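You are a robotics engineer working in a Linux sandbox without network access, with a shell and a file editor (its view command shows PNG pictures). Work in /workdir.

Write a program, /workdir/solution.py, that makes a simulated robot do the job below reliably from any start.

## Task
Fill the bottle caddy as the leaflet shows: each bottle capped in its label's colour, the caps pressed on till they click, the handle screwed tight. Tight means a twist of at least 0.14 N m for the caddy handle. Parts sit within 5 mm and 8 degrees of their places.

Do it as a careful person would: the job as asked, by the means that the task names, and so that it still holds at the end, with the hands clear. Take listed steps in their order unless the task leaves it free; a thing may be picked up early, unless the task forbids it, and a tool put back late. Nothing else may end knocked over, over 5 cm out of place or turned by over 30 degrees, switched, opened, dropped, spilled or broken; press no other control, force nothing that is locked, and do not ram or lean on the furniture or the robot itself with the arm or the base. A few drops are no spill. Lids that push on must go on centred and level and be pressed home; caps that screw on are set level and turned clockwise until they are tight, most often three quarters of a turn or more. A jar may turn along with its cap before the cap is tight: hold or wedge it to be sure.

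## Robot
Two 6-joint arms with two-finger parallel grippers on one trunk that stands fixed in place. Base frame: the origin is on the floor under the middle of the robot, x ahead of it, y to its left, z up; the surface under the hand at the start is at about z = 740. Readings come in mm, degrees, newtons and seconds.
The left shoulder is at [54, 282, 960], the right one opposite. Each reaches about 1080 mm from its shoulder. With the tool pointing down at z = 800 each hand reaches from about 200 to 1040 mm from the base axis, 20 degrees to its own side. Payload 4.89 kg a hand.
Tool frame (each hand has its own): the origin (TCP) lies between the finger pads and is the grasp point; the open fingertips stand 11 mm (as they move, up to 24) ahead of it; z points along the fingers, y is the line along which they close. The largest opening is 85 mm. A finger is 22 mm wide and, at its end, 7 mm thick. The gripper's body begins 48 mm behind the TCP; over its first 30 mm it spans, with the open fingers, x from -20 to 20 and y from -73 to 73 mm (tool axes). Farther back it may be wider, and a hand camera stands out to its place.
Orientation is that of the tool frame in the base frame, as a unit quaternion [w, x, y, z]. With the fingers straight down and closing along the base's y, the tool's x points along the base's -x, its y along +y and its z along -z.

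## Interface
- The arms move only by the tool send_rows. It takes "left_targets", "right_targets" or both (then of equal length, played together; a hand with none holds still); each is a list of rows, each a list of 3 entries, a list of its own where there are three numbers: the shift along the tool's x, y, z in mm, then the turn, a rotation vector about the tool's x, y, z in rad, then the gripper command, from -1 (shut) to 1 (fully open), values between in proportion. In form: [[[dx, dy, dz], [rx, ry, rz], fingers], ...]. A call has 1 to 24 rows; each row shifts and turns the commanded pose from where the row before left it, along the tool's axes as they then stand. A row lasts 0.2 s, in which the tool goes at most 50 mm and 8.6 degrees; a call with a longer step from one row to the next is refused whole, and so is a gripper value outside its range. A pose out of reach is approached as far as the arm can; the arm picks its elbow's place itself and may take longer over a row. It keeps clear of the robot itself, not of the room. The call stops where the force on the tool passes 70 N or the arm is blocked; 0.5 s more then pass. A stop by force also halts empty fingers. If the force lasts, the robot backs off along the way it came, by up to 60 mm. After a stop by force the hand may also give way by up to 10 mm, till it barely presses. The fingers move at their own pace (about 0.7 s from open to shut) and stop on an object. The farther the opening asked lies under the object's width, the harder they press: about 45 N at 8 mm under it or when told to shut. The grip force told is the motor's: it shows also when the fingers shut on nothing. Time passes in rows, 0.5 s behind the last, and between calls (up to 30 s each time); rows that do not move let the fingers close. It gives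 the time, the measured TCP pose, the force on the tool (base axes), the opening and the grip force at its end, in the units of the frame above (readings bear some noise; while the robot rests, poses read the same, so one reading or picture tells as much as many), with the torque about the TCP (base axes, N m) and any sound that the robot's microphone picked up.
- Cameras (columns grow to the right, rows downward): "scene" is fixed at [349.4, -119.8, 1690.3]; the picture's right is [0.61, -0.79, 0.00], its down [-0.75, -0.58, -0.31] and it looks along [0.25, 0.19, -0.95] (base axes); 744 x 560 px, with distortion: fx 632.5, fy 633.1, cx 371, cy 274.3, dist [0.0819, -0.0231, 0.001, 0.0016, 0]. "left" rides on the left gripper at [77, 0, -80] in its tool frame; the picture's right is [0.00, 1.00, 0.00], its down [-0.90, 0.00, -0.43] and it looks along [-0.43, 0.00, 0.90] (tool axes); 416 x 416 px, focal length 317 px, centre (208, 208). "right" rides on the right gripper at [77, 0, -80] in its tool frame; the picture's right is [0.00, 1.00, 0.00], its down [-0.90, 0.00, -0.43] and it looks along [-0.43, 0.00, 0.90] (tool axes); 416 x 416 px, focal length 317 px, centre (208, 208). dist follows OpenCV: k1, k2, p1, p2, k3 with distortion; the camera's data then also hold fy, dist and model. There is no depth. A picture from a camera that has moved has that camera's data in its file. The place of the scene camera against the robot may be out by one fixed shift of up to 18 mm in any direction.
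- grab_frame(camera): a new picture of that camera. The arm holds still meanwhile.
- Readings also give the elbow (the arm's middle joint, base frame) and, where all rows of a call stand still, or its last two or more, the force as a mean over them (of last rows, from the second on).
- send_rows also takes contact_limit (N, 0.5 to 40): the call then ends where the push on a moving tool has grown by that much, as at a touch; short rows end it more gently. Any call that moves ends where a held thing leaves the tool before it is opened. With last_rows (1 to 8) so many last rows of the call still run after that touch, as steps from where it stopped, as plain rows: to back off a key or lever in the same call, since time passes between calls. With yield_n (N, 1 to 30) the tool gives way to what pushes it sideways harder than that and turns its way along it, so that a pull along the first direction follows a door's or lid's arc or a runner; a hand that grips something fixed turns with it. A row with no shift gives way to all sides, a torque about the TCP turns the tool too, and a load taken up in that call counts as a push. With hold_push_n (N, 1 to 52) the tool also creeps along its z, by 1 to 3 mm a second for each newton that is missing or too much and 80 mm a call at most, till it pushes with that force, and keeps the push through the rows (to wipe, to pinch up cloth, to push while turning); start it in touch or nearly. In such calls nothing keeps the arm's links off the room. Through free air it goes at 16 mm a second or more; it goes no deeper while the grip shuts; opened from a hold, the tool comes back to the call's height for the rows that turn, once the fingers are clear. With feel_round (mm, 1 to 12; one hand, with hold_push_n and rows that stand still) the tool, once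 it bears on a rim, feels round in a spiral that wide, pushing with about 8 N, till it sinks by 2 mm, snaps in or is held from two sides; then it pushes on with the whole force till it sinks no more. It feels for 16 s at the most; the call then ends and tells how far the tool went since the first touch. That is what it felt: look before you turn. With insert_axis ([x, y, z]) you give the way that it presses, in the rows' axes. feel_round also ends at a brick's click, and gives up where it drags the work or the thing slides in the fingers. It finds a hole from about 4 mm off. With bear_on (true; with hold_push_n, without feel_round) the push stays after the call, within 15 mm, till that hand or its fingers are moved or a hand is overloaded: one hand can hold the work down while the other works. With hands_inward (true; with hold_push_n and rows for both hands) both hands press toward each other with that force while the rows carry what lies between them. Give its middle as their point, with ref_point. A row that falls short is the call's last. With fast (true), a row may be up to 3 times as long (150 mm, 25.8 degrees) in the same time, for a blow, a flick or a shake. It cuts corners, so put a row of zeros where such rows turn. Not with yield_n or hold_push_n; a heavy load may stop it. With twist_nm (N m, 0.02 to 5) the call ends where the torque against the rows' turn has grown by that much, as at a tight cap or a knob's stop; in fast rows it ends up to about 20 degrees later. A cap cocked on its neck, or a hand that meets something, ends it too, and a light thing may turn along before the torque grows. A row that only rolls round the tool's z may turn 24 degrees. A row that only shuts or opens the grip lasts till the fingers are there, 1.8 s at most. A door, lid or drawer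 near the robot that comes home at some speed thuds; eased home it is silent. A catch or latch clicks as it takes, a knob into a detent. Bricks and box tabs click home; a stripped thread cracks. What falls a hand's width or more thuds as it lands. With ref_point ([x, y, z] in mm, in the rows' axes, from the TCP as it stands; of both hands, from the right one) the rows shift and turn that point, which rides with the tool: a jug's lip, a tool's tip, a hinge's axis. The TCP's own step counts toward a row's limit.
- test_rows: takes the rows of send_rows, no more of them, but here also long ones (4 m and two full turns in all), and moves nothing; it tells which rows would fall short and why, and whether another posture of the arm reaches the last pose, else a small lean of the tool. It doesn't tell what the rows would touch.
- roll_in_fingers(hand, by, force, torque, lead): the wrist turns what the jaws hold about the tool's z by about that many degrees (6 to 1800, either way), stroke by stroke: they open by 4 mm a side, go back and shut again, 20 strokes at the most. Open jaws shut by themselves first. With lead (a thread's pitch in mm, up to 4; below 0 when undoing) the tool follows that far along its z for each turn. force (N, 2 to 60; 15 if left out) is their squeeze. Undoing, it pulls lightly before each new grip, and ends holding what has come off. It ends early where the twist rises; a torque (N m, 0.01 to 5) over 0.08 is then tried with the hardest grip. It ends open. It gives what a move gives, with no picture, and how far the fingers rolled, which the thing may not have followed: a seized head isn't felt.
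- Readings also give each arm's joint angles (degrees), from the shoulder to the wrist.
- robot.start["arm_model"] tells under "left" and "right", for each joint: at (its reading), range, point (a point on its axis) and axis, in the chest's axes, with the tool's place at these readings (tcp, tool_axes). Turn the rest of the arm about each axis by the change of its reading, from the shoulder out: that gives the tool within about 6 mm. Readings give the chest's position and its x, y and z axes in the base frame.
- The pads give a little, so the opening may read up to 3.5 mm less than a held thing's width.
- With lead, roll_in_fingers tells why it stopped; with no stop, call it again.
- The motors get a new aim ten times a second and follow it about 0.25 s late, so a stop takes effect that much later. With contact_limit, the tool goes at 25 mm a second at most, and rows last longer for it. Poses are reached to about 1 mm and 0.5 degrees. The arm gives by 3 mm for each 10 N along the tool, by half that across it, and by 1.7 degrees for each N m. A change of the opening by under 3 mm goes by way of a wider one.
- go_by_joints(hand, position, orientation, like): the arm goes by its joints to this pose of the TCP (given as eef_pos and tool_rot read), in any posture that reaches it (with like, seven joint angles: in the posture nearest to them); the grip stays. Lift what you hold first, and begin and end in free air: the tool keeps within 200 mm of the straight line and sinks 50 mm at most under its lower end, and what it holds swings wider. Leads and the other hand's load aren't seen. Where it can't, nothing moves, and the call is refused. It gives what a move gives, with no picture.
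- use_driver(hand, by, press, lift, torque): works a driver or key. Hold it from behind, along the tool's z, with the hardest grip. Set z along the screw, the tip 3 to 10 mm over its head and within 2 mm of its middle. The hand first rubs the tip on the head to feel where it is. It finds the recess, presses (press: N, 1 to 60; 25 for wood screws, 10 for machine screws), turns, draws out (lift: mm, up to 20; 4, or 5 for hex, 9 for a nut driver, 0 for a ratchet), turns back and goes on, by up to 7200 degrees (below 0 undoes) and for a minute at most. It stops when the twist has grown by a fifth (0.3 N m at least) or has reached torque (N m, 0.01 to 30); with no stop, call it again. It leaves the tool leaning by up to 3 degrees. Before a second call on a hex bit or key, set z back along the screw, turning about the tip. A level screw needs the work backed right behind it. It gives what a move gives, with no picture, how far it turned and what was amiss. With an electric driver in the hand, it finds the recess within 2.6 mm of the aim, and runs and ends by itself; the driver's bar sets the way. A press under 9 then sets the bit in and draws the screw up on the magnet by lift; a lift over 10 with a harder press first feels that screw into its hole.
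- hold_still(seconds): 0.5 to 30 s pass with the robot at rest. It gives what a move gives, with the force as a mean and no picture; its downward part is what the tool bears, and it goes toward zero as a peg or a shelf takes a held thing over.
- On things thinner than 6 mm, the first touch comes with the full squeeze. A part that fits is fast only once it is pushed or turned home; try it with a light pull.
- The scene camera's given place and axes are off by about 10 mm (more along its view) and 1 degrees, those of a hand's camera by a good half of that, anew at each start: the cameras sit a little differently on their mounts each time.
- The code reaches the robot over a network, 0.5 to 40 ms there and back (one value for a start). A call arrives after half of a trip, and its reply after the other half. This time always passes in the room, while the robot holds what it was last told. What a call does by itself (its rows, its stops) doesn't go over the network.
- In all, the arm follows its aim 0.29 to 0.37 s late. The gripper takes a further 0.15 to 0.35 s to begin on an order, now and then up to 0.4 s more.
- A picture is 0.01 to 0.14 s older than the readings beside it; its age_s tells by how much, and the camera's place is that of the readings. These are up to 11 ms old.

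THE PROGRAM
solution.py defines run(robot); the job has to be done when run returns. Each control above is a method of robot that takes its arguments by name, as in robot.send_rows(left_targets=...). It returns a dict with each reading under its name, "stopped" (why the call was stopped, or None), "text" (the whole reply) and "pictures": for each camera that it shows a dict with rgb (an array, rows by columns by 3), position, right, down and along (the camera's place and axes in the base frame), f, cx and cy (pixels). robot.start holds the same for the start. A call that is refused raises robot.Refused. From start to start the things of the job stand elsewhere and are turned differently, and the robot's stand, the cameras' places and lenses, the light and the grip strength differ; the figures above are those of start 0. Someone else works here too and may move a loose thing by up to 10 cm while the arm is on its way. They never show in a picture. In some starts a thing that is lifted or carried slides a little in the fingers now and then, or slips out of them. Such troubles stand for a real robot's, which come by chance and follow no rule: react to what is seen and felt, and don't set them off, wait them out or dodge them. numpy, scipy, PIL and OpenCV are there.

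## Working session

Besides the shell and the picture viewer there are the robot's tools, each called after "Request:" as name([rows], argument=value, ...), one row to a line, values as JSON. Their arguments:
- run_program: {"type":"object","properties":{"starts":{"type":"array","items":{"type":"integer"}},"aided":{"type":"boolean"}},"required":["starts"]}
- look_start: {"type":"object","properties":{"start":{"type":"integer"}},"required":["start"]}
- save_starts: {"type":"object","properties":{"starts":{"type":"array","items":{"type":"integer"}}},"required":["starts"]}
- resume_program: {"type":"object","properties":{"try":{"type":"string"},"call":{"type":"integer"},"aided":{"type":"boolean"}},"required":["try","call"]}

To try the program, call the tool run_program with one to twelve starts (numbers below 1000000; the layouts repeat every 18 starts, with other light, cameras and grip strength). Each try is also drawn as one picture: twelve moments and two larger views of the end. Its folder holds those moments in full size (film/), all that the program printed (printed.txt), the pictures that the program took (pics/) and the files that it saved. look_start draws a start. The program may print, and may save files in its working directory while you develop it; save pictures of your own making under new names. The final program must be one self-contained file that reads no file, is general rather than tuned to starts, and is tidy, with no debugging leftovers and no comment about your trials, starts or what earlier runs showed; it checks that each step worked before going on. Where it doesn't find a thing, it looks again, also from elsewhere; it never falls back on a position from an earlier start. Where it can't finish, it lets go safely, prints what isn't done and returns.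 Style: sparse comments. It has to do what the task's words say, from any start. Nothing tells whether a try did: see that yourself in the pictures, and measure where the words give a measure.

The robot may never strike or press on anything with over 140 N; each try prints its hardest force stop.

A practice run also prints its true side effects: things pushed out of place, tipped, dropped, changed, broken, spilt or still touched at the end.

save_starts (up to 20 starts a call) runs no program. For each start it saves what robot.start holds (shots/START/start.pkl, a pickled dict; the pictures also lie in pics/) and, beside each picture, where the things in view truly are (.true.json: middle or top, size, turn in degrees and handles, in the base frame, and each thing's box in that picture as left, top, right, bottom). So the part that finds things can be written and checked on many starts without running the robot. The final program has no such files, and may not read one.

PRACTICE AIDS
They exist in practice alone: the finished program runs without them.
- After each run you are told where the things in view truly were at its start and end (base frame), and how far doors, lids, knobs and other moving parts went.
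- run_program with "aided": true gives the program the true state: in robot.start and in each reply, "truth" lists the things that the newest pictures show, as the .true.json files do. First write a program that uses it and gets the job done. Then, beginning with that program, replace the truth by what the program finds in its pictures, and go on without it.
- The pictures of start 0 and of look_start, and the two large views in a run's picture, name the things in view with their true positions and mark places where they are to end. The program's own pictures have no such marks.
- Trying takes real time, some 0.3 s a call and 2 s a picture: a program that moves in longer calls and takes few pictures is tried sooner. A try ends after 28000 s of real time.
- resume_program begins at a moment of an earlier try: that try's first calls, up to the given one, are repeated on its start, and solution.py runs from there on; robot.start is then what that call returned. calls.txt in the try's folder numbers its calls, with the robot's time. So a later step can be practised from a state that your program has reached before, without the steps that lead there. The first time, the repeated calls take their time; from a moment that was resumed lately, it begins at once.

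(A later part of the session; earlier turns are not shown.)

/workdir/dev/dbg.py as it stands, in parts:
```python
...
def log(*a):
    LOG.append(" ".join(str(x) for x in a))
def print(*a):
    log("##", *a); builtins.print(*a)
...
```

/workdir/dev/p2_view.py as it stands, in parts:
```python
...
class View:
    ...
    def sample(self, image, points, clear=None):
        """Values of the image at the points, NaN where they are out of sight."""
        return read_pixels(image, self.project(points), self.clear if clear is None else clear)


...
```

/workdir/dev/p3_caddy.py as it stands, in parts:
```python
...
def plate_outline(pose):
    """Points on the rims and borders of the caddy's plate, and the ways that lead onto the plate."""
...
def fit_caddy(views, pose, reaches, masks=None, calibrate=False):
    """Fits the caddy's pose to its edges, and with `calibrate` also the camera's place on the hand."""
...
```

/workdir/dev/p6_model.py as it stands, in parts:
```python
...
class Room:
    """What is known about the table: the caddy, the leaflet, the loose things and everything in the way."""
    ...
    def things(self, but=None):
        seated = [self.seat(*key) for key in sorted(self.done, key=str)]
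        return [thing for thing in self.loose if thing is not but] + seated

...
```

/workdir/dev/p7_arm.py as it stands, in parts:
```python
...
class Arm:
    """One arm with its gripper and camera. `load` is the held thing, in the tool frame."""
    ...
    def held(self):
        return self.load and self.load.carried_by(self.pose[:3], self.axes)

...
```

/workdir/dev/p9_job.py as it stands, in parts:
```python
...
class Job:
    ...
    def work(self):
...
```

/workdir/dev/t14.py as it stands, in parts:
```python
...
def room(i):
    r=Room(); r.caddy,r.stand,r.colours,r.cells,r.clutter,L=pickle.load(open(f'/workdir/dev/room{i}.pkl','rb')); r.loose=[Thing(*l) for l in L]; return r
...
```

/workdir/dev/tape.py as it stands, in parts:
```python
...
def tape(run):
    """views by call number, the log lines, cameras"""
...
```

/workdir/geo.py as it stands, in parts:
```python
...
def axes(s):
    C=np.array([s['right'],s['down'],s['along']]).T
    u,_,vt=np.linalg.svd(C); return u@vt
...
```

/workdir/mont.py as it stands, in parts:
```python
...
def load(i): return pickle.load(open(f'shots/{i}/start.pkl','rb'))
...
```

```bash
cd /workdir; cat > dev/t19.py <<'E'
import re,sys,glob
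for d in sorted(glob.glob(f'/workdir/runs/{sys.argv[1]}*'),key=lambda d:int(d.split('start')[1])):
    L=open(d+'/log.txt').read().split('\n')
    if len(L)>1200: continue
    b=[];c=[]
    for l in L:
        m=re.findall(r'-?\d+\.?\d*',l)
        if "limit': 6" in l: b.append(m[3])
        if "limit': 4" in l and 'changed' in l: c.append(m[3]+('*' if 'snap' in l else ''))
        if "limit': 15" in l: c[-1]+='>'+m[3]+('*' if 'snap' in l else '')
    print(d[-7:],'B',' '.join(b),'\n    C',' '.join(c))
E
python3 dev/t19.py 014; grep -n "take handle" runs/014_start29/log.txt; sed -n '/take handle/,$p' runs/014_start29/log.txt | grep -v "    #\|pic" | cut -c1-210 | sed 's/stopped in row/stop/' | head -70
```

```text
start19 B 881.5 878.3 878.2 879.6 880.5 880.3 879.4 879.5 
    C 883.3*>883.4 883.3*>883.3 882.6*>882.6 882.7*>882.5 882.2*>882.1 886.*>886. 885.*>885. 882.3*>882.3
start20 B 879.2 879.9 880.1 878.7 882.1 879.9 881.1 883.9 
    C 884.2*>883.9 882.8*>882.7 883.*>882.9 883.3*>883.2 882.8*>882.8 883.2*>883.2 883.*>883. 882.7*>882.7
start22 B 880.2 880.8 879.9 878.8 880.1 879. 879.8 880.1 
    C 882.9*>882.9 884.*>883.9 882.5*>882.4 882.4*>882.3 883.1*>883. 883.9*>883.9 882.2*>882.2 882.8*>882.6
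start23 B 880.3 879.4 879.8 879.5 879.1 879.6 879.6 880.2 
    C 882.1*>882.2 883.3*>883.3 882.6*>882.6 884.1*>884.1 882.7*>882.9 882.9*>882.8 885.8*>886.1 883.4*>883.2
start24 B 879.3 877.6 879.4 884.5 883.4 879.5 878.2 879.2 
    C 882.9*>882.8 881.7*>881.6 881.9*>881.8 883.3*>882.9 884.3*>884.6 883.6*>883.5 883.8*>883.4 884.*>884.
start27 B 879.6 880.3 879.6 880.4 879.9 879.7 878.9 880.2 
    C 883.2*>883. 883.*>882.9 883.4*>883.3 882.7*>882.5 883.1*>882.8 884.6*>884.5 882.8*>882.6 882.5*>882.2
start29 B 880.3 879.1 878.5 879.6 880.4 879.6 878.6 880.4 
    C 883.6*>883.2 883.5*>883.4 883.7*>883.5 882.3*>882.1 883.3*>882.9 883.1*>883. 883.2*>883. 884.2*>884.1
start31 B 880.6 886. 879.7 881.5 880.3 879.4 880.2 881.1 
    C 883.4*>883.4 882.2*>881.7 882.8*>882.7 882.8*>882.7 883.8*>883.5 883.*>882.5 883.8*>883.7 883.1*>882.7
start32 B 879.8 880.5 880.4 883.1 879.5 882.6 879.9 878.7 
    C 882.2*>882.2 881.8*>881.8 883.1*>883. 884.1*>884. 883.4*>883.3 881.9*>881.9 883.9*>883.7 883.6*>883.6
688:take handle [500.1 -69.6 740. ] right [500.1 -69.6 873.8 -70.    0.    0. ] 11.3
take handle [500.1 -69.6 740. ] right [500.1 -69.6 873.8 -70.    0.    0. ] 11.3
    r 654.2 [ 588.4 -110.3  944.     0.1    0.2   -0.3] F [-0.1, -0.1, -0.3] T [-0.02, -0.02, -0.04] w 30.2   
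    r 656.7 [501.  -69.8 947.1 -70.    0.2   0. ] F [-0.2, 0.1, 0.9] T [0.04, 0.01, -0.01] w 30.2   
  seen [ 0.1 -0.2  0. ] 0.99 -0.2
    r 657.9 [500.5 -71.7 898.6 -70.    0.2   0. ] F [0.0, -0.3, 0.1] T [0.04, -0.01, -0.04] w 30.2   
  seen [ 0.3 -0.   0. ] 0.93 0.1
    r 658.9 [500.5 -68.8 897.4 -70.    0.2  -0.1] F [0.0, 0.4, 0.5] T [0.01, 0.0, 0.03] w 30.2   
    r 659.7 [500.1 -70.2 897.6 -70.   -0.3  -0.1] F [-0.5, -1.3, 0.7] T [0.01, 0.0, -0.02] w 30.2   
    r 661.3 [499.9 -67.6 875.7 -70.    0.2  -0.1] F [-0.2, 0.2, -1.0] T [0.0, 0.0, -0.02] w 30.2 {'contact_limit': 4}  
  seen [-0.1  0.   0. ] 0.96 0.0
    r 662.7 [499.9 -67.6 875.8 -70.    0.2  -0.1] F [0.6, 0.1, -0.4] T [-0.02, 0.02, 0.02] w 17.2   
    r 664.9 [499.4 -68.2 949.9 -70.    0.2  -0.1] F [0.0, 0.3, -0.3] T [-0.03, 0.04, -0.02] w 17.1   
    r 666.1 [ 498.4  -64.1 1034.6  -70.     0.2   -0.1] F [-0.1, -0.3, -0.4] T [0.0, 0.0, -0.01] w 17.1   
    r 668.5 [ 637.   -26.4 1034.3   -0.2    0.1    0.2] F [-0.6, -0.8, 0.3] T [-0.01, -0.03, 0.02] w 17.1   
    r 669.4 [ 638.7  -20.1 1016.8    0.3    0.    -0.5] F [0.1, 0.8, -1.0] T [-0.01, 0.02, 0.03] w 17.1   
  in hand [ 0.9 -0.6 -0.3] 0.66
  caddy [-0.5  0.   0.2] 0.99
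    r 672.7 [639.3 -22.5 953.8  89.4   0.1  -0.1] F [-0.2, -0.1, 0.2] T [-0.01, 0.02, 0.0] w 17.1   
    r 673.5 [638.1 -23.  953.3  89.4   0.1  -0.1] F [0.2, 0.3, -1.0] T [-0.05, 0.03, 0.03] w 17.1   
    r 674.3 [638.1 -23.  953.1  89.4   0.1  -0.1] F [0.5, 0.1, -0.4] T [-0.01, 0.01, 0.01] w 17.1   
    r 675.1 [639.6 -23.6 953.3  89.4   0.4   0.2] F [0.4, -0.3, 0.4] T [-0.03, 0.01, -0.02] w 17.1   
    r 676.7 [640.  -24.4 946.5  89.4   0.3   0.3] F [-0.8, -1.0, 1.1] T [-0.01, -0.02, 0.03] w 17.1 {'contact_limit': 3} stop 5 (right hand): the force on the tool changed by as much as was asked; the
    r 677.8 [639.8 -23.9 946.5  89.4   0.4   0.2] F [0.7, 0.2, 0.3] T [-0.04, -0.01, 0.01] w 17.1 {'contact_limit': 3} stop 3 (right hand): the force on the tool changed by as much as was asked; the c
    r 680.0 [637.8 -22.  937.7  29.7   0.1   0.1] F [-5.6, 0.5, 3.5] T [-0.05, -0.03, 0.03] w 17.1 {'hold_push_n': 5, 'twist_nm': 0.16}  
    r 682.1 [637.9 -20.4 937.7 -30.3   0.1   0.3] F [-6.8, 7.0, 4.7] T [0.07, 0.03, 0.08] w 17.1 {'hold_push_n': 5, 'twist_nm': 0.16}  
    r 684.3 [641.  -21.9 937.3 -90.4   0.4   0.1] F [-3.3, 13.1, 3.8] T [0.05, 0.16, 0.05] w 17.1 {'hold_push_n': 5, 'twist_nm': 0.16}  
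    r 686.4 [641.1 -21.9 937.3 -90.6   0.4   0.1] F [-1.2, 0.4, -0.7] T [0.0, 0.01, -0.03] w 85.3   
    r 688.8 [639.8 -29.2 927.   89.6   0.5  -0.2] F [0.2, 1.0, -0.2] T [-0.02, -0.03, -0.02] w 84.9   
    r 689.7 [638.9 -22.6 928.2  89.4   0.1   0.1] F [0.2, 0.2, 0.6] T [0.0, 0.0, 0.02] w 85.0   
    r 690.5 [639.5 -23.7 929.2  89.4   0.1   0.1] F [0.1, 0.6, -0.7] T [0.01, 0.0, 0.03] w 85.0   
    r 692.3 [640.7 -23.8 929.3  89.4   0.1  -0.1] F [3.9, -1.4, -0.2] T [0.0, 0.0, 0.0] w 16.7   
    r 694.5 [640.3 -23.6 929.   29.4  -0.1  -0.1] F [7.4, -1.4, 4.6] T [-0.06, -0.16, 0.04] w 16.7 {'hold_push_n': 5, 'twist_nm': 0.16}  
    r 696.7 [640.1 -23.3 928.8 -30.7  -0.2   0.1] F [7.9, -0.2, 5.3] T [-0.14, -0.22, 0.04] w 16.7 {'hold_push_n': 5, 'twist_nm': 0.16}  
    r 698.9 [639.7 -22.9 928.6 -90.3   0.    0.3] F [8.6, 0.2, 6.9] T [-0.14, -0.08, 0.02] w 16.7 {'hold_push_n': 5, 'twist_nm': 0.16}  
    r 701.4 [640.7 -23.3 928.8 -90.3   0.    0.2] F [-0.3, -0.6, 0.1] T [-0.02, 0.0, 0.02] w 85.1   
    r 703.9 [635.7 -22.7 925.1  89.8  -0.3   0.6] F [-0.4, 0.8, 0.0] T [-0.01, -0.01, 0.01] w 85.1   
    r 704.7 [638.4 -23.6 929.5  89.7   0.    0. ] F [1.6, 0.0, -0.1] T [-0.02, 0.01, 0.04] w 85.1   
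    r 705.5 [639.1 -22.9 928.6  89.7  -0.1   0.1] F [-0.4, 0.5, 0.2] T [0.01, 0.03, 0.01] w 85.1   
    r 707.2 [640.6 -22.9 928.6  89.5  -0.1  -0.1] F [3.6, -0.4, 0.7] T [0.02, -0.01, -0.01] w 17.0   
    r 709.4 [640.6 -23.1 928.5  29.5  -0.2  -0.3] F [8.9, -0.3, 4.4] T [0.1, -0.17, 0.04] w 17.0 {'hold_push_n': 5, 'twist_nm': 0.16}  
    r 711.6 [640.  -23.5 928.5 -30.9  -0.6   0.2] F [8.5, -0.5, 5.7] T [-0.11, -0.12, 0.05] w 17.0 {'hold_push_n': 5, 'twist_nm': 0.16}  
    r 713.8 [639.6 -23.7 928.3 -90.4   0.    0.2] F [9.6, -2.0, 3.2] T [0.02, -0.43, 0.02] w 17.0 {'hold_push_n': 5, 'twist_nm': 0.16}  
    r 716.6 [640.5 -23.9 927.8 -90.4   0.    0. ] F [-0.7, 0.5, 0.5] T [-0.02, 0.0, 0.0] w 85.2   
    r 719.1 [634.5 -22.5 926.   89.7  -0.1   1.1] F [-0.7, 0.0, 0.2] T [0.01, 0.01, -0.01] w 85.2   
    r 719.9 [639.1 -23.6 929.6  89.7  -0.1  -0.1] F [1.0, 0.1, -0.1] T [0.05, -0.01, -0.04] w 85.2   
    r 721.5 [640.1 -23.6 929.2  89.7  -0.2  -0.2] F [4.8, 0.5, 0.6] T [-0.01, -0.02, 0.02] w 16.9   
    r 723.7 [640.  -23.5 929.   29.5  -0.1  -0.4] F [4.9, 0.2, 5.7] T [0.11, -0.12, 0.01] w 16.9 {'hold_push_n': 5, 'twist_nm': 0.16}  
    r 725.9 [639.8 -23.7 929.  -30.6  -0.3   0.2] F [8.4, 0.9, 5.4] T [-0.12, -0.24, 0.0] w 16.9 {'hold_push_n': 5, 'twist_nm': 0.16}  
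    r 728.1 [639.9 -23.7 928.7 -90.6  -0.1   0.2] F [9.5, 0.5, 6.0] T [-0.19, -0.19, 0.03] w 16.9 {'hold_push_n': 5, 'twist_nm': 0.16}  
    r 730.5 [640.3 -23.7 928.6 -90.6  -0.1   0.1] F [-0.7, 0.3, -0.1] T [-0.02, -0.04, 0.0] w 84.7   
    r 732.9 [636.2 -23.1 924.2  89.8  -0.2   0.6] F [0.4, 0.0, -0.6] T [0.02, 0.04, 0.0] w 84.7   
    r 733.7 [639.4 -22.3 929.9  89.2   0.    0.2] F [0.2, 0.5, -0.7] T [-0.02, 0.04, -0.01] w 84.7   
    r 734.5 [639.1 -23.8 929.7  89.2   0.    0.2] F [-0.4, -0.5, 0.1] T [0.04, 0.01, 0.02] w 84.7   
    r 736.3 [640.2 -23.9 929.6  89.   -0.   -0.2] F [4.3, 0.0, -0.4] T [0.02, -0.03, -0.02] w 16.8   
    r 738.6 [639.9 -23.7 929.3  29.7  -0.2  -0.1] F [3.4, -1.6, 4.8] T [0.0, 0.09, 0.04] w 16.8 {'hold_push_n': 5, 'twist_nm': 0.16}  
    r 740.8 [639.7 -23.1 928.9 -30.4  -0.   -0.1] F [4.9, -1.7, 5.4] T [-0.11, -0.23, 0.02] w 16.8 {'hold_push_n': 5, 'twist_nm': 0.16}  
    r 743.1 [639.9 -22.9 928.7 -90.8   0.    0.2] F [6.4, -2.4, 4.4] T [0.11, -0.07, 0.0] w 16.8 {'hold_push_n': 5, 'twist_nm': 0.16}  
    r 745.1 [640.  -22.9 928.7 -91.    0.1   0.1] F [0.5, 0.6, 0.1] T [0.02, -0.01, -0.01] w 84.7   
    r 747.5 [636.1 -23.  925.4  89.5   0.2   0.4] F [0.5, -0.2, -0.2] T [0.0, 0.01, 0.02] w 84.7   
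    r 748.3 [639.8 -23.5 928.3  88.9  -0.2   0. ] F [-0.2, 0.5, -0.1] T [0.03, -0.03, -0.03] w 84.7   
    r 750.0 [640.1 -23.5 928.6  88.9  -0.1  -0.1] F [1.3, -0.3, 0.0] T [0.01, -0.01, -0.02] w 17.3   
    r 752.2 [640.  -23.5 928.3  29.4  -0.3   0.1] F [4.0, -0.9, 3.1] T [-0.19, -0.08, 0.05] w 16.7 {'hold_push_n': 5, 'twist_nm': 0.16}  
    r 754.4 [640.  -23.5 928.1 -30.4  -0.2   0.2] F [6.4, 0.9, 5.2] T [-0.14, -0.22, 0.02] w 16.7 {'hold_push_n': 5, 'twist_nm': 0.16}  
    r 756.6 [640.  -23.3 927.9 -90.8  -0.1   0.1] F [6.8, -0.7, 5.5] T [-0.14, -0.22, 0.05] w 16.7 {'hold_push_n': 5, 'twist_nm': 0.16}  
    r 758.6 [640.  -23.4 927.5 -90.8  -0.2   0. ] F [0.3, -0.6, -0.2] T [0.01, -0.02, 0.01] w 85.2   
    r 761.0 [636.5 -22.1 927.9  89.7   0.    0.6] F [0.7, 0.7, 0.0] T [-0.01, -0.01, 0.0] w 85.2   
    r 761.8 [640.1 -23.9 928.1  89.1  -0.2   0.1] F [0.6, -0.7, -0.3] T [0.02, 0.0, 0.03] w 85.2   
    r 762.6 [639.4 -22.9 929.2  89.1   0.2  -0.2] F [-0.4, 0.5, -0.4] T [0.0, -0.02, -0.01] w 85.2   
    r 764.4 [640.1 -23.  929.1  89.1   0.1  -0.2] F [2.7, 1.9, 0.1] T [0.02, -0.03, -0.03] w 17.4   
    r 766.6 [640.5 -23.3 928.8  29.4  -0.3  -0.1] F [4.7, 2.3, 5.4] T [0.08, -0.13, 0.04] w 16.8 {'hold_push_n': 5, 'twist_nm': 0.16}  
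```

```bash
cd /workdir/dev; sed -n 99,152p ../runs/014_start30/log.txt | grep -v "    #" | cut -c1-75; cat > t20.py <<'E'
from tape import *
view,L,T,cad=tape('014_start30')
ks=[int(l.split()[1]) for l in L[:160] if l.startswith('    pic')][-16:]
for k in ks:
    v=view(k); a=fit_caddy([v],cad,(8,5,3,2)); b=fit_caddy([v],np.array([672,160,0.]),(8,5,3,2)); print(k,v.hand,v.tcp,round(a[1],2),round(b[1],2))
E
OMP_NUM_THREADS=1 python3 t20.py
```

```text
take green cap [833.2 102.4 740. ] left [829.  102.4 771.2   0.  -15.    0.
    l 105.8 [ 400.6  420.1 1130.8    0.     0.2    0.3] F [0.3, -0.2, -0.4]
    r 108.9 [ 402.4 -415.6 1125.     0.5   -0.     0.5] F [-0.2, -0.1, 0.1]
    r 109.8 [ 400.3 -420.9 1130.1   -0.1    0.3   -0. ] F [-0.1, 0.3, -0.2]
    l 113.2 [795.3  98.3 925.8   0.  -14.7  -0.2] F [0.7, -0.1, 0.4] T [0.0
    l 114.2 [796.5 103.1 895.8  -0.1 -15.2   0. ] F [0.2, -0.2, 0.4] T [0.0
    pic 67
  seen [0.2 0.  0. ] 0.91 0.0
    l 116.2 [821.8 103.  792.8  -0.1 -15.2  -0.1] F [0.6, 0.5, -0.4] T [-0.
    pic 69
  seen [ 0.2 -0.1  0. ] 0.82 0.0
    l 117.5 [824.2 103.  795.3  -0.1 -15.2  -0.1] F [0.6, 0.0, -0.7] T [0.0
    l 118.4 [822.8 102.5 795.5  -0.3 -14.8   0.1] F [1.2, -0.3, -0.4] T [-0
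    l 120.3 [830.  102.6 771.4   0.4 -15.1  -0. ] F [0.2, 0.0, 0.3] T [0.04
    pic 73
  seen [0.4 0.2 0. ] 0.97 0.0
    l 122.0 [830.  102.6 771.2   0.4 -15.1  -0. ] F [-0.5, 0.9, -0.5] T [0.
    l 123.9 [811.  103.  839.4   0.4 -15.1  -0. ] F [0.6, 0.5, 0.6] T [0.0,
    l 125.3 [811.8 101.9 870.6   0.4 -15.1  -0. ] F [0.1, -0.2, -0.3] T [-0
    l 128.7 [455.4  12.1 872.3 -44.9 -15.1   0.4] F [-0.1, -0.8, 0.1] T [0.
    l 129.8 [456.9  14.4 816.1 -45.2 -15.   -0.2] F [-0.5, 0.5, -0.5] T [0.
    pic 79
  in hand [-1.1  1.5 -0.1] 1.0
    l 131.2 [459.6  12.8 786.3 -44.7 -15.   -0.2] F [0.0, -0.2, -1.1] T [-0
    l 132.1 [458.3  13.7 786.2 -45.3 -15.   -0.2] F [0.1, -0.2, 0.0] T [0.0
    l 133.0 [456.7  13.3 785.9 -44.8 -14.9   0.3] F [0.1, 0.3, -0.5] T [-0.
    l 133.9 [456.8  13.4 786.  -45.3 -15.   -0.1] F [0.2, 0.8, 0.0] T [0.01
    l 134.8 [456.8  13.3 786.  -44.7 -15.   -0.2] F [0.3, -0.1, 0.4] T [0.0
    l 137.5 [458.8  14.4 770.7 -44.8 -15.5  -0.1] F [0.0, -0.5, -0.3] T [-0
    l 138.8 [458.8  14.4 770.7 -44.8 -15.5  -0.1] F [0.9, -0.8, 0.2] T [-0.
    l 140.5 [446.5  25.3 830.  -44.8 -15.5  -0.1] F [0.3, -0.5, 0.8] T [-0.
take green bottle [611.9 354.  740. ] left [611.9 354.  871.7   0.    0.   
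    l 142.3 [446.6  25.2 830.2 -45.3 -15.4   0.3] F [-0.3, 0.5, -0.5] T [-0
    l 143.7 [448.1  24.5 925.5 -45.3 -15.4   0.3] F [0.6, -0.3, 0.6] T [-0.
    l 146.3 [612.2 356.9 944.2   0.3   0.    0. ] F [0.6, -0.9, 0.4] T [0.0
    pic 91
  seen [-0.6  0.2  0. ] 0.46 0.0
    l 147.7 [610.5 354.  895.6  -0.3   0.1   0.1] F [0.4, -0.2, -0.3] T [0.
    pic 93
  seen [0.3 0.4 0. ] 0.7 0.0
    l 148.9 [611.7 353.1 895.7   0.3   0.1   0.1] F [-1.1, -0.5, 0.8] T [0.
    l 149.8 [612.  354.1 895.8  -0.1  -0.1  -0.1] F [-0.3, -0.1, -0.1] T [-
    l 151.5 [610.2 352.6 872.   -0.1  -0.1  -0.1] F [0.7, -0.1, -0.1] T [0.
    pic 97
  seen [0.1 0.  0. ] 0.66 0.0
    l 153.0 [610.2 352.7 872.   -0.1  -0.1  -0.1] F [0.0, 0.0, 0.1] T [0.02
    l 155.1 [609.1 354.  943.4  -0.1  -0.1  -0.1] F [0.3, -0.5, -1.3] T [0.
    l 157.2 [749.4 216.5 944.7  -0.1   0.2   0.1] F [0.2, 0.0, -1.4] T [0.0
    pic 101
  in hand [ 0.1 -0.2 -0.6] 0.63
  caddy [ 1.4 -3.7 -0.3] 0.11
    l 158.5 [746.2 216.1 934.8   0.5  -0.3  -0.2] F [-0.9, 0.4, -1.4] T [0.
46 right [ 620.5  111.3 1131.5] 0.81 0.18
49 right [ 708.    93.3 1031.2] 0.85 0.1
52 right [ 760.6    0.2 1100.2] 0.93 0.13
54 right [ 798.5 -149.  1099.9] 0.91 0.15
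57 right [ 631.7 -138.3 1079.4] 0.84 0.16
59 right [ 471.3 -107.9 1081. ] 0.69 0.23
61 right [ 470.2   69.4 1081.5] 0.67 0.18
67 left [796.5 103.1 895.8] 0.93 0.27
69 left [821.8 103.  792.8] 0.27 0.35
73 left [830.  102.6 771.4] 0.15 0.2
79 left [456.9  14.4 816.1] 0.08 0.12
91 left [612.2 356.9 944.2] 0.2 0.83
93 left [610.5 354.  895.6] 0.18 0.94
97 left [610.2 352.6 872. ] 0.1 0.94
101 left [749.4 216.5 944.7] 0.11 0.8
106 left [745.5 216.3 942.3] 0.16 0.81
```

```bash
cd /workdir/dev; mkdir -p old014; cp p[0-9]_*.py old014/; grep -h "tight route" ../runs/014_start{19,24,32}/log.txt | awk '{printf "%.1f ", $3}'; echo; grep -h "^real" ../runs/014_start{19,24,32}/log.txt
cat > replay14.py <<'E'
import sys,pickle,glob
src=''.join(open(f).read() for f in sorted(glob.glob('/workdir/dev/old014/p[0-9]_*.py')))
exec(compile(src,'all','exec'))
def log(*a): pass
np.set_printoptions(precision=1,suppress=True,linewidth=200)
class End(Exception): pass
class Replay:
    def __init__(s,run,last):
        s.T=pickle.load(open(f'/workdir/runs/{run}/tape.pkl','rb')); s.k=0; s.start=s.T[0][2]; s.last=min(last,len(s.T)-1)
    def __getattr__(s,name):
        def call(**kw):
            if s.k>=s.last: raise End
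            s.k+=1; assert s.T[s.k][0]==name,(s.k,name); return s.T[s.k][2]
        return call
run_=sys.argv[1]; R=Replay(run_,int(sys.argv[2]) if len(sys.argv)>2 else 9999); job=Job(R); OUT=[]; SURV=[]
old=Arm.look
def look(arm):
    v=old(arm); room=job.room; v.k=R.k
    if room.clutter and arm.pose[2]<1030:
        masks=room.masks([v],room.things()+([arm.held()] if arm.load else []))
        c,share=fit_caddy([v],room.caddy,(8,5,3,2),masks)
        n=np.isfinite(v.sample(v.light,plate_outline(room.caddy)[0],masks[0])).sum()
        OUT.append((R.k,sys._getframe(1).f_code.co_name,len(room.done),int(n),share,*(c-room.caddy),*v.tcp))
    return v
Arm.look=look
ots=Room.take_stock
def ts(room,views):
    SURV.append(dict(views=list(views),caddy=room.caddy.copy(),done=set(room.done),colours=room.colours,stand=room.stand,cells=room.cells)); ots(room,views)
    SURV[-1]['loose']=[(t.kind,t.colour,t.foot.copy(),t.axes.copy()) for t in room.loose]
Room.take_stock=ts
try: job.work()
except End: pass
pickle.dump(OUT,open(f'o1/cad_{run_}.pkl','wb'))
pickle.dump([{**s,'views':[v.k for v in s['views']]} for s in SURV],open(f'o1/surv_{run_}.pkl','wb'))
E
export OMP_NUM_THREADS=1; ls -d o1; time ( (for s in 19 23 24 27; do python3 replay14.py 014_start$s >/dev/null; done) & (for s in 20 31 32; do python3 replay14.py 014_start$s > /dev/null; done; python3 replay14.py 014_start30 190 >/dev/null) ; wait )
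```

```text
-85.0 -85.0 -85.0 -85.0 -85.0 -85.0 -85.0 -85.0 -85.0 -85.0 -85.0 -85.0 -85.0 -85.0 -85.0 -85.0 -85.0 
real 1474.8303391933441 cpu 58.481592073
real 1349.2307817935944 cpu 47.329488697
real 1330.7022314071655 cpu 52.092769635
o1Traceback (most recent call last):
  File "/workdir/dev/replay14.py", line 33, in <module>
    pickle.dump(OUT,open(f'o1/cad_{run_}.pkl','wb'))
                    ~~~~^^^^^^^^^^^^^^^^^^^^^^^^^^^
NotADirectoryError: [Errno 20] Not a directory: 'o1/cad_014_start19.pkl'
Traceback (most recent call last):
  File "/workdir/dev/replay14.py", line 33, in <module>
    pickle.dump(OUT,open(f'o1/cad_{run_}.pkl','wb'))
                    ~~~~^^^^^^^^^^^^^^^^^^^^^^^^^^^
NotADirectoryError: [Errno 20] Not a directory: 'o1/cad_014_start20.pkl'
Traceback (most recent call last):
  File "/workdir/dev/replay14.py", line 33, in <module>
    pickle.dump(OUT,open(f'o1/cad_{run_}.pkl','wb'))
                    ~~~~^^^^^^^^^^^^^^^^^^^^^^^^^^^
NotADirectoryError: [Errno 20] Not a directory: 'o1/cad_014_start23.pkl'
Traceback (most recent call last):
  File "/workdir/dev/replay14.py", line 33, in <module>
    pickle.dump(OUT,open(f'o1/cad_{run_}.pkl','wb'))
                    ~~~~^^^^^^^^^^^^^^^^^^^^^^^^^^^
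NotADirectoryError: [Errno 20] Not a directory: 'o1/cad_014_start24.pkl'
Traceback (most recent call last):
  File "/workdir/dev/replay14.py", line 33, in <module>
    pickle.dump(OUT,open(f'o1/cad_{run_}.pkl','wb'))
                    ~~~~^^^^^^^^^^^^^^^^^^^^^^^^^^^
NotADirectoryError: [Errno 20] Not a directory: 'o1/cad_014_start31.pkl'
Traceback (most recent call last):
  File "/workdir/dev/replay14.py", line 33, in <module>
    pickle.dump(OUT,open(f'o1/cad_{run_}.pkl','wb'))
                    ~~~~^^^^^^^^^^^^^^^^^^^^^^^^^^^
NotADirectoryError: [Errno 20] Not a directory: 'o1/cad_014_start32.pkl'
Traceback (most recent call last):
  File "/workdir/dev/replay14.py", line 33, in <module>
    pickle.dump(OUT,open(f'o1/cad_{run_}.pkl','wb'))
                    ~~~~^^^^^^^^^^^^^^^^^^^^^^^^^^^
NotADirectoryError: [Errno 20] Not a directory: 'o1/cad_014_start27.pkl'
Traceback (most recent call last):
  File "/workdir/dev/replay14.py", line 33, in <module>
    pickle.dump(OUT,open(f'o1/cad_{run_}.pkl','wb'))
                    ~~~~^^^^^^^^^^^^^^^^^^^^^^^^^^^
NotADirectoryError: [Errno 20] Not a directory: 'o1/cad_014_start30.pkl'

real	3m10.664s
user	5m35.169s
sys	0m14.959s
```

```bash
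cd /workdir/dev; rm o1 o2; mkdir o1; export OMP_NUM_THREADS=1; grep -A2 "tight route" ../runs/014_start32/log.txt | grep -v "pic\|--\|#" | cut -c1-62 | paste - - | head -12;  ( (for s in 19 23 24 27; do python3 replay14.py 014_start$s >/dev/null; done) & (for s in 20 31 32; do python3 replay14.py 014_start$s > /dev/null; done; python3 replay14.py 014_start30 190 >/dev/null) ; wait )
cat > t21.py <<'E'
import pickle,glob,numpy as np
np.set_printoptions(precision=1,suppress=True,linewidth=200)
A=[]
for f in sorted(glob.glob('o1/cad_*')):
    O=pickle.load(open(f,'rb'))
    for o in O:
        if o[1] in('look','carry'):
            if '30' in f: print(f[-6:-4],o[:4],round(o[4],2),np.array(o[5:]))
            else: A.append((int(f[-6:-4]),o[0],o[1]=='carry',*o[2:]))
A=np.array(A,float)
for lo,hi in((0,20),(20,40),(40,60),(60,90),(90,130),(130,400)):
    for c in (0,1):
        B=A[(A[:,4]>=lo)&(A[:,4]<hi)&(A[:,2]==c)]
        if len(B): print(lo,hi,c,len(B),'share',(np.percentile(B[:,5],[0,2,10,50])*100),'shift',np.percentile(np.hypot(B[:,6],B[:,7]),[50,90,100]))
B=A[(A[:,4]>=60)&(A[:,5]<0.45)]; B[:,5]*=100; print(B)
E
python3 t21.py
```

```text
  tight route -85	    r 14.0 [791.4  -0.7 974.6  23.5   8.9  -0. ] F [0.3, -0.5,
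  tight route -85	    r 18.1 [780.1  25.3 950.7 -60.   -0.   -0.3] F [0.2, 0.2, 
  tight route -85	    l 36.6 [799.   71.8 988.8  -0.   14.4  -0.2] F [0.1, -0.4,
  tight route -85	    l 39.5 [782.4  31.3 952.2  60.    0.1   0.6] F [0.3, 0.2, 
  tight route -85	    l 45.1 [ 793.8   52.5 1015.1    0.1   11.5    0.1] F [0.0,
  tight route -85	    l 47.5 [ 831.5  144.9 1099.4   20.1    0.3   -0.4] F [0.1,
  tight route -85	    r 63.5 [ 771.2   -4.5 1041.7    0.3    8.7    0.4] F [0.3,
    r 64.4 [ 773.1   -5.1 1038.7    0.3    8.6    0.4] F [0.7,	  tight route -85
    r 66.3 [ 828.5  -98.6 1099.4  -20.3    0.1    0.1] F [0.7,	  tight route -85
    r 67.9 [ 869.6 -245.7 1099.7    0.1    0.     0. ] F [-1.2	  tight route -85
    r 69.6 [ 700.1 -238.1 1081.5    0.1   -0.1   -0.2] F [0.3,	
30 (67, 'look', 0, 127) 0.92 [ -0.    0.1   0.  796.5 103.1 895.8]
30 (69, 'look', 0, 41) 0.28 [  3.3  -0.   -0.  821.8 103.  792.8]
30 (73, 'look', 0, 19) 0.1 [ -8.3 -27.8  48.6 830.  102.6 771.4]
30 (79, 'carry', 0, 0) 0.08 [  0.    0.    0.  456.9  14.4 816.1]
30 (91, 'look', 0, 89) 0.2 [ -9.5  -5.4  -4.1 612.2 356.9 944.2]
30 (93, 'look', 0, 37) 0.18 [ -1.5  -4.6  -6.5 610.5 354.  895.6]
30 (97, 'look', 0, 25) 0.1 [  1.5  -0.2  -3.1 610.2 352.6 872. ]
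30 (101, 'carry', 0, 209) 0.11 [  1.4  -3.7  -0.3 749.4 216.5 944.7]
30 (106, 'carry', 0, 206) 0.13 [  2.9  -4.4   0.4 745.5 216.3 942.3]
30 (112, 'carry', 0, 210) 0.11 [  5.   -5.1  -0.2 747.  216.  944.2]
30 (121, 'carry', 0, 55) 0.21 [ -7.5  -5.7  -2.6 579.  340.2 915.3]
30 (169, 'look', 0, 76) 0.19 [ -4.5  -4.4  -0.1 575.9 343.4 947.6]
30 (171, 'look', 0, 34) 0.25 [ -4.8   5.4   4.3 575.8 344.2 897.7]
30 (174, 'look', 0, 13) 0.08 [  0.    0.    0.  576.5 340.5 872.4]
30 (178, 'carry', 0, 211) 0.17 [  3.5  -3.8   0.7 749.7 215.3 946.2]
30 (182, 'carry', 0, 207) 0.09 [  4.9  -5.1  -0.4 748.1 216.5 943.4]
30 (187, 'carry', 0, 209) 0.14 [  1.1  -6.6   0.9 748.3 216.1 943. ]
0 20 0 291 share [7.5 7.5 7.5 7.5] shift [  0.    4.3 140. ]
0 20 1 6 share [7.5 7.5 7.5 7.5] shift [0.  3.  4.9]
20 40 0 43 share [25.  25.  43.5 65. ] shift [ 3.   9.  12.8]
20 40 1 7 share [72.5 72.5 72.5 75. ] shift [0.2 1.8 3.9]
40 60 0 21 share [48.2 50.3 54.5 93.2] shift [0.5 3.7 6.6]
40 60 1 46 share [58.6 61.8 73.  96.1] shift [ 0.9  1.6 31.5]
60 90 0 20 share [38.2 44.7 60.  86.7] shift [0.6 2.4 5. ]
60 90 1 19 share [75.4 78.3 83.8 95.5] shift [0.4 1.2 1.5]
90 130 0 10 share [36.2 40.1 55.9 91.6] shift [0.5 2.8 8.3]
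90 130 1 14 share [54.6 55.3 57.5 63.9] shift [1.  1.2 1.3]
130 400 0 8 share [81.8 82.1 83.5 88. ] shift [0.6 0.8 1. ]
130 400 1 35 share [52.1 56.  60.7 74.4] shift [0.3 0.8 1.7]
[[ 23.  159.    0.    5.   78.   38.2  -4.7   1.7  -1.8 523.7  36.6 945.9]
 [ 32.  122.    0.    2.  103.   36.2  -7.1   4.3  -1.8 627.2 170.5 895.9]]
```

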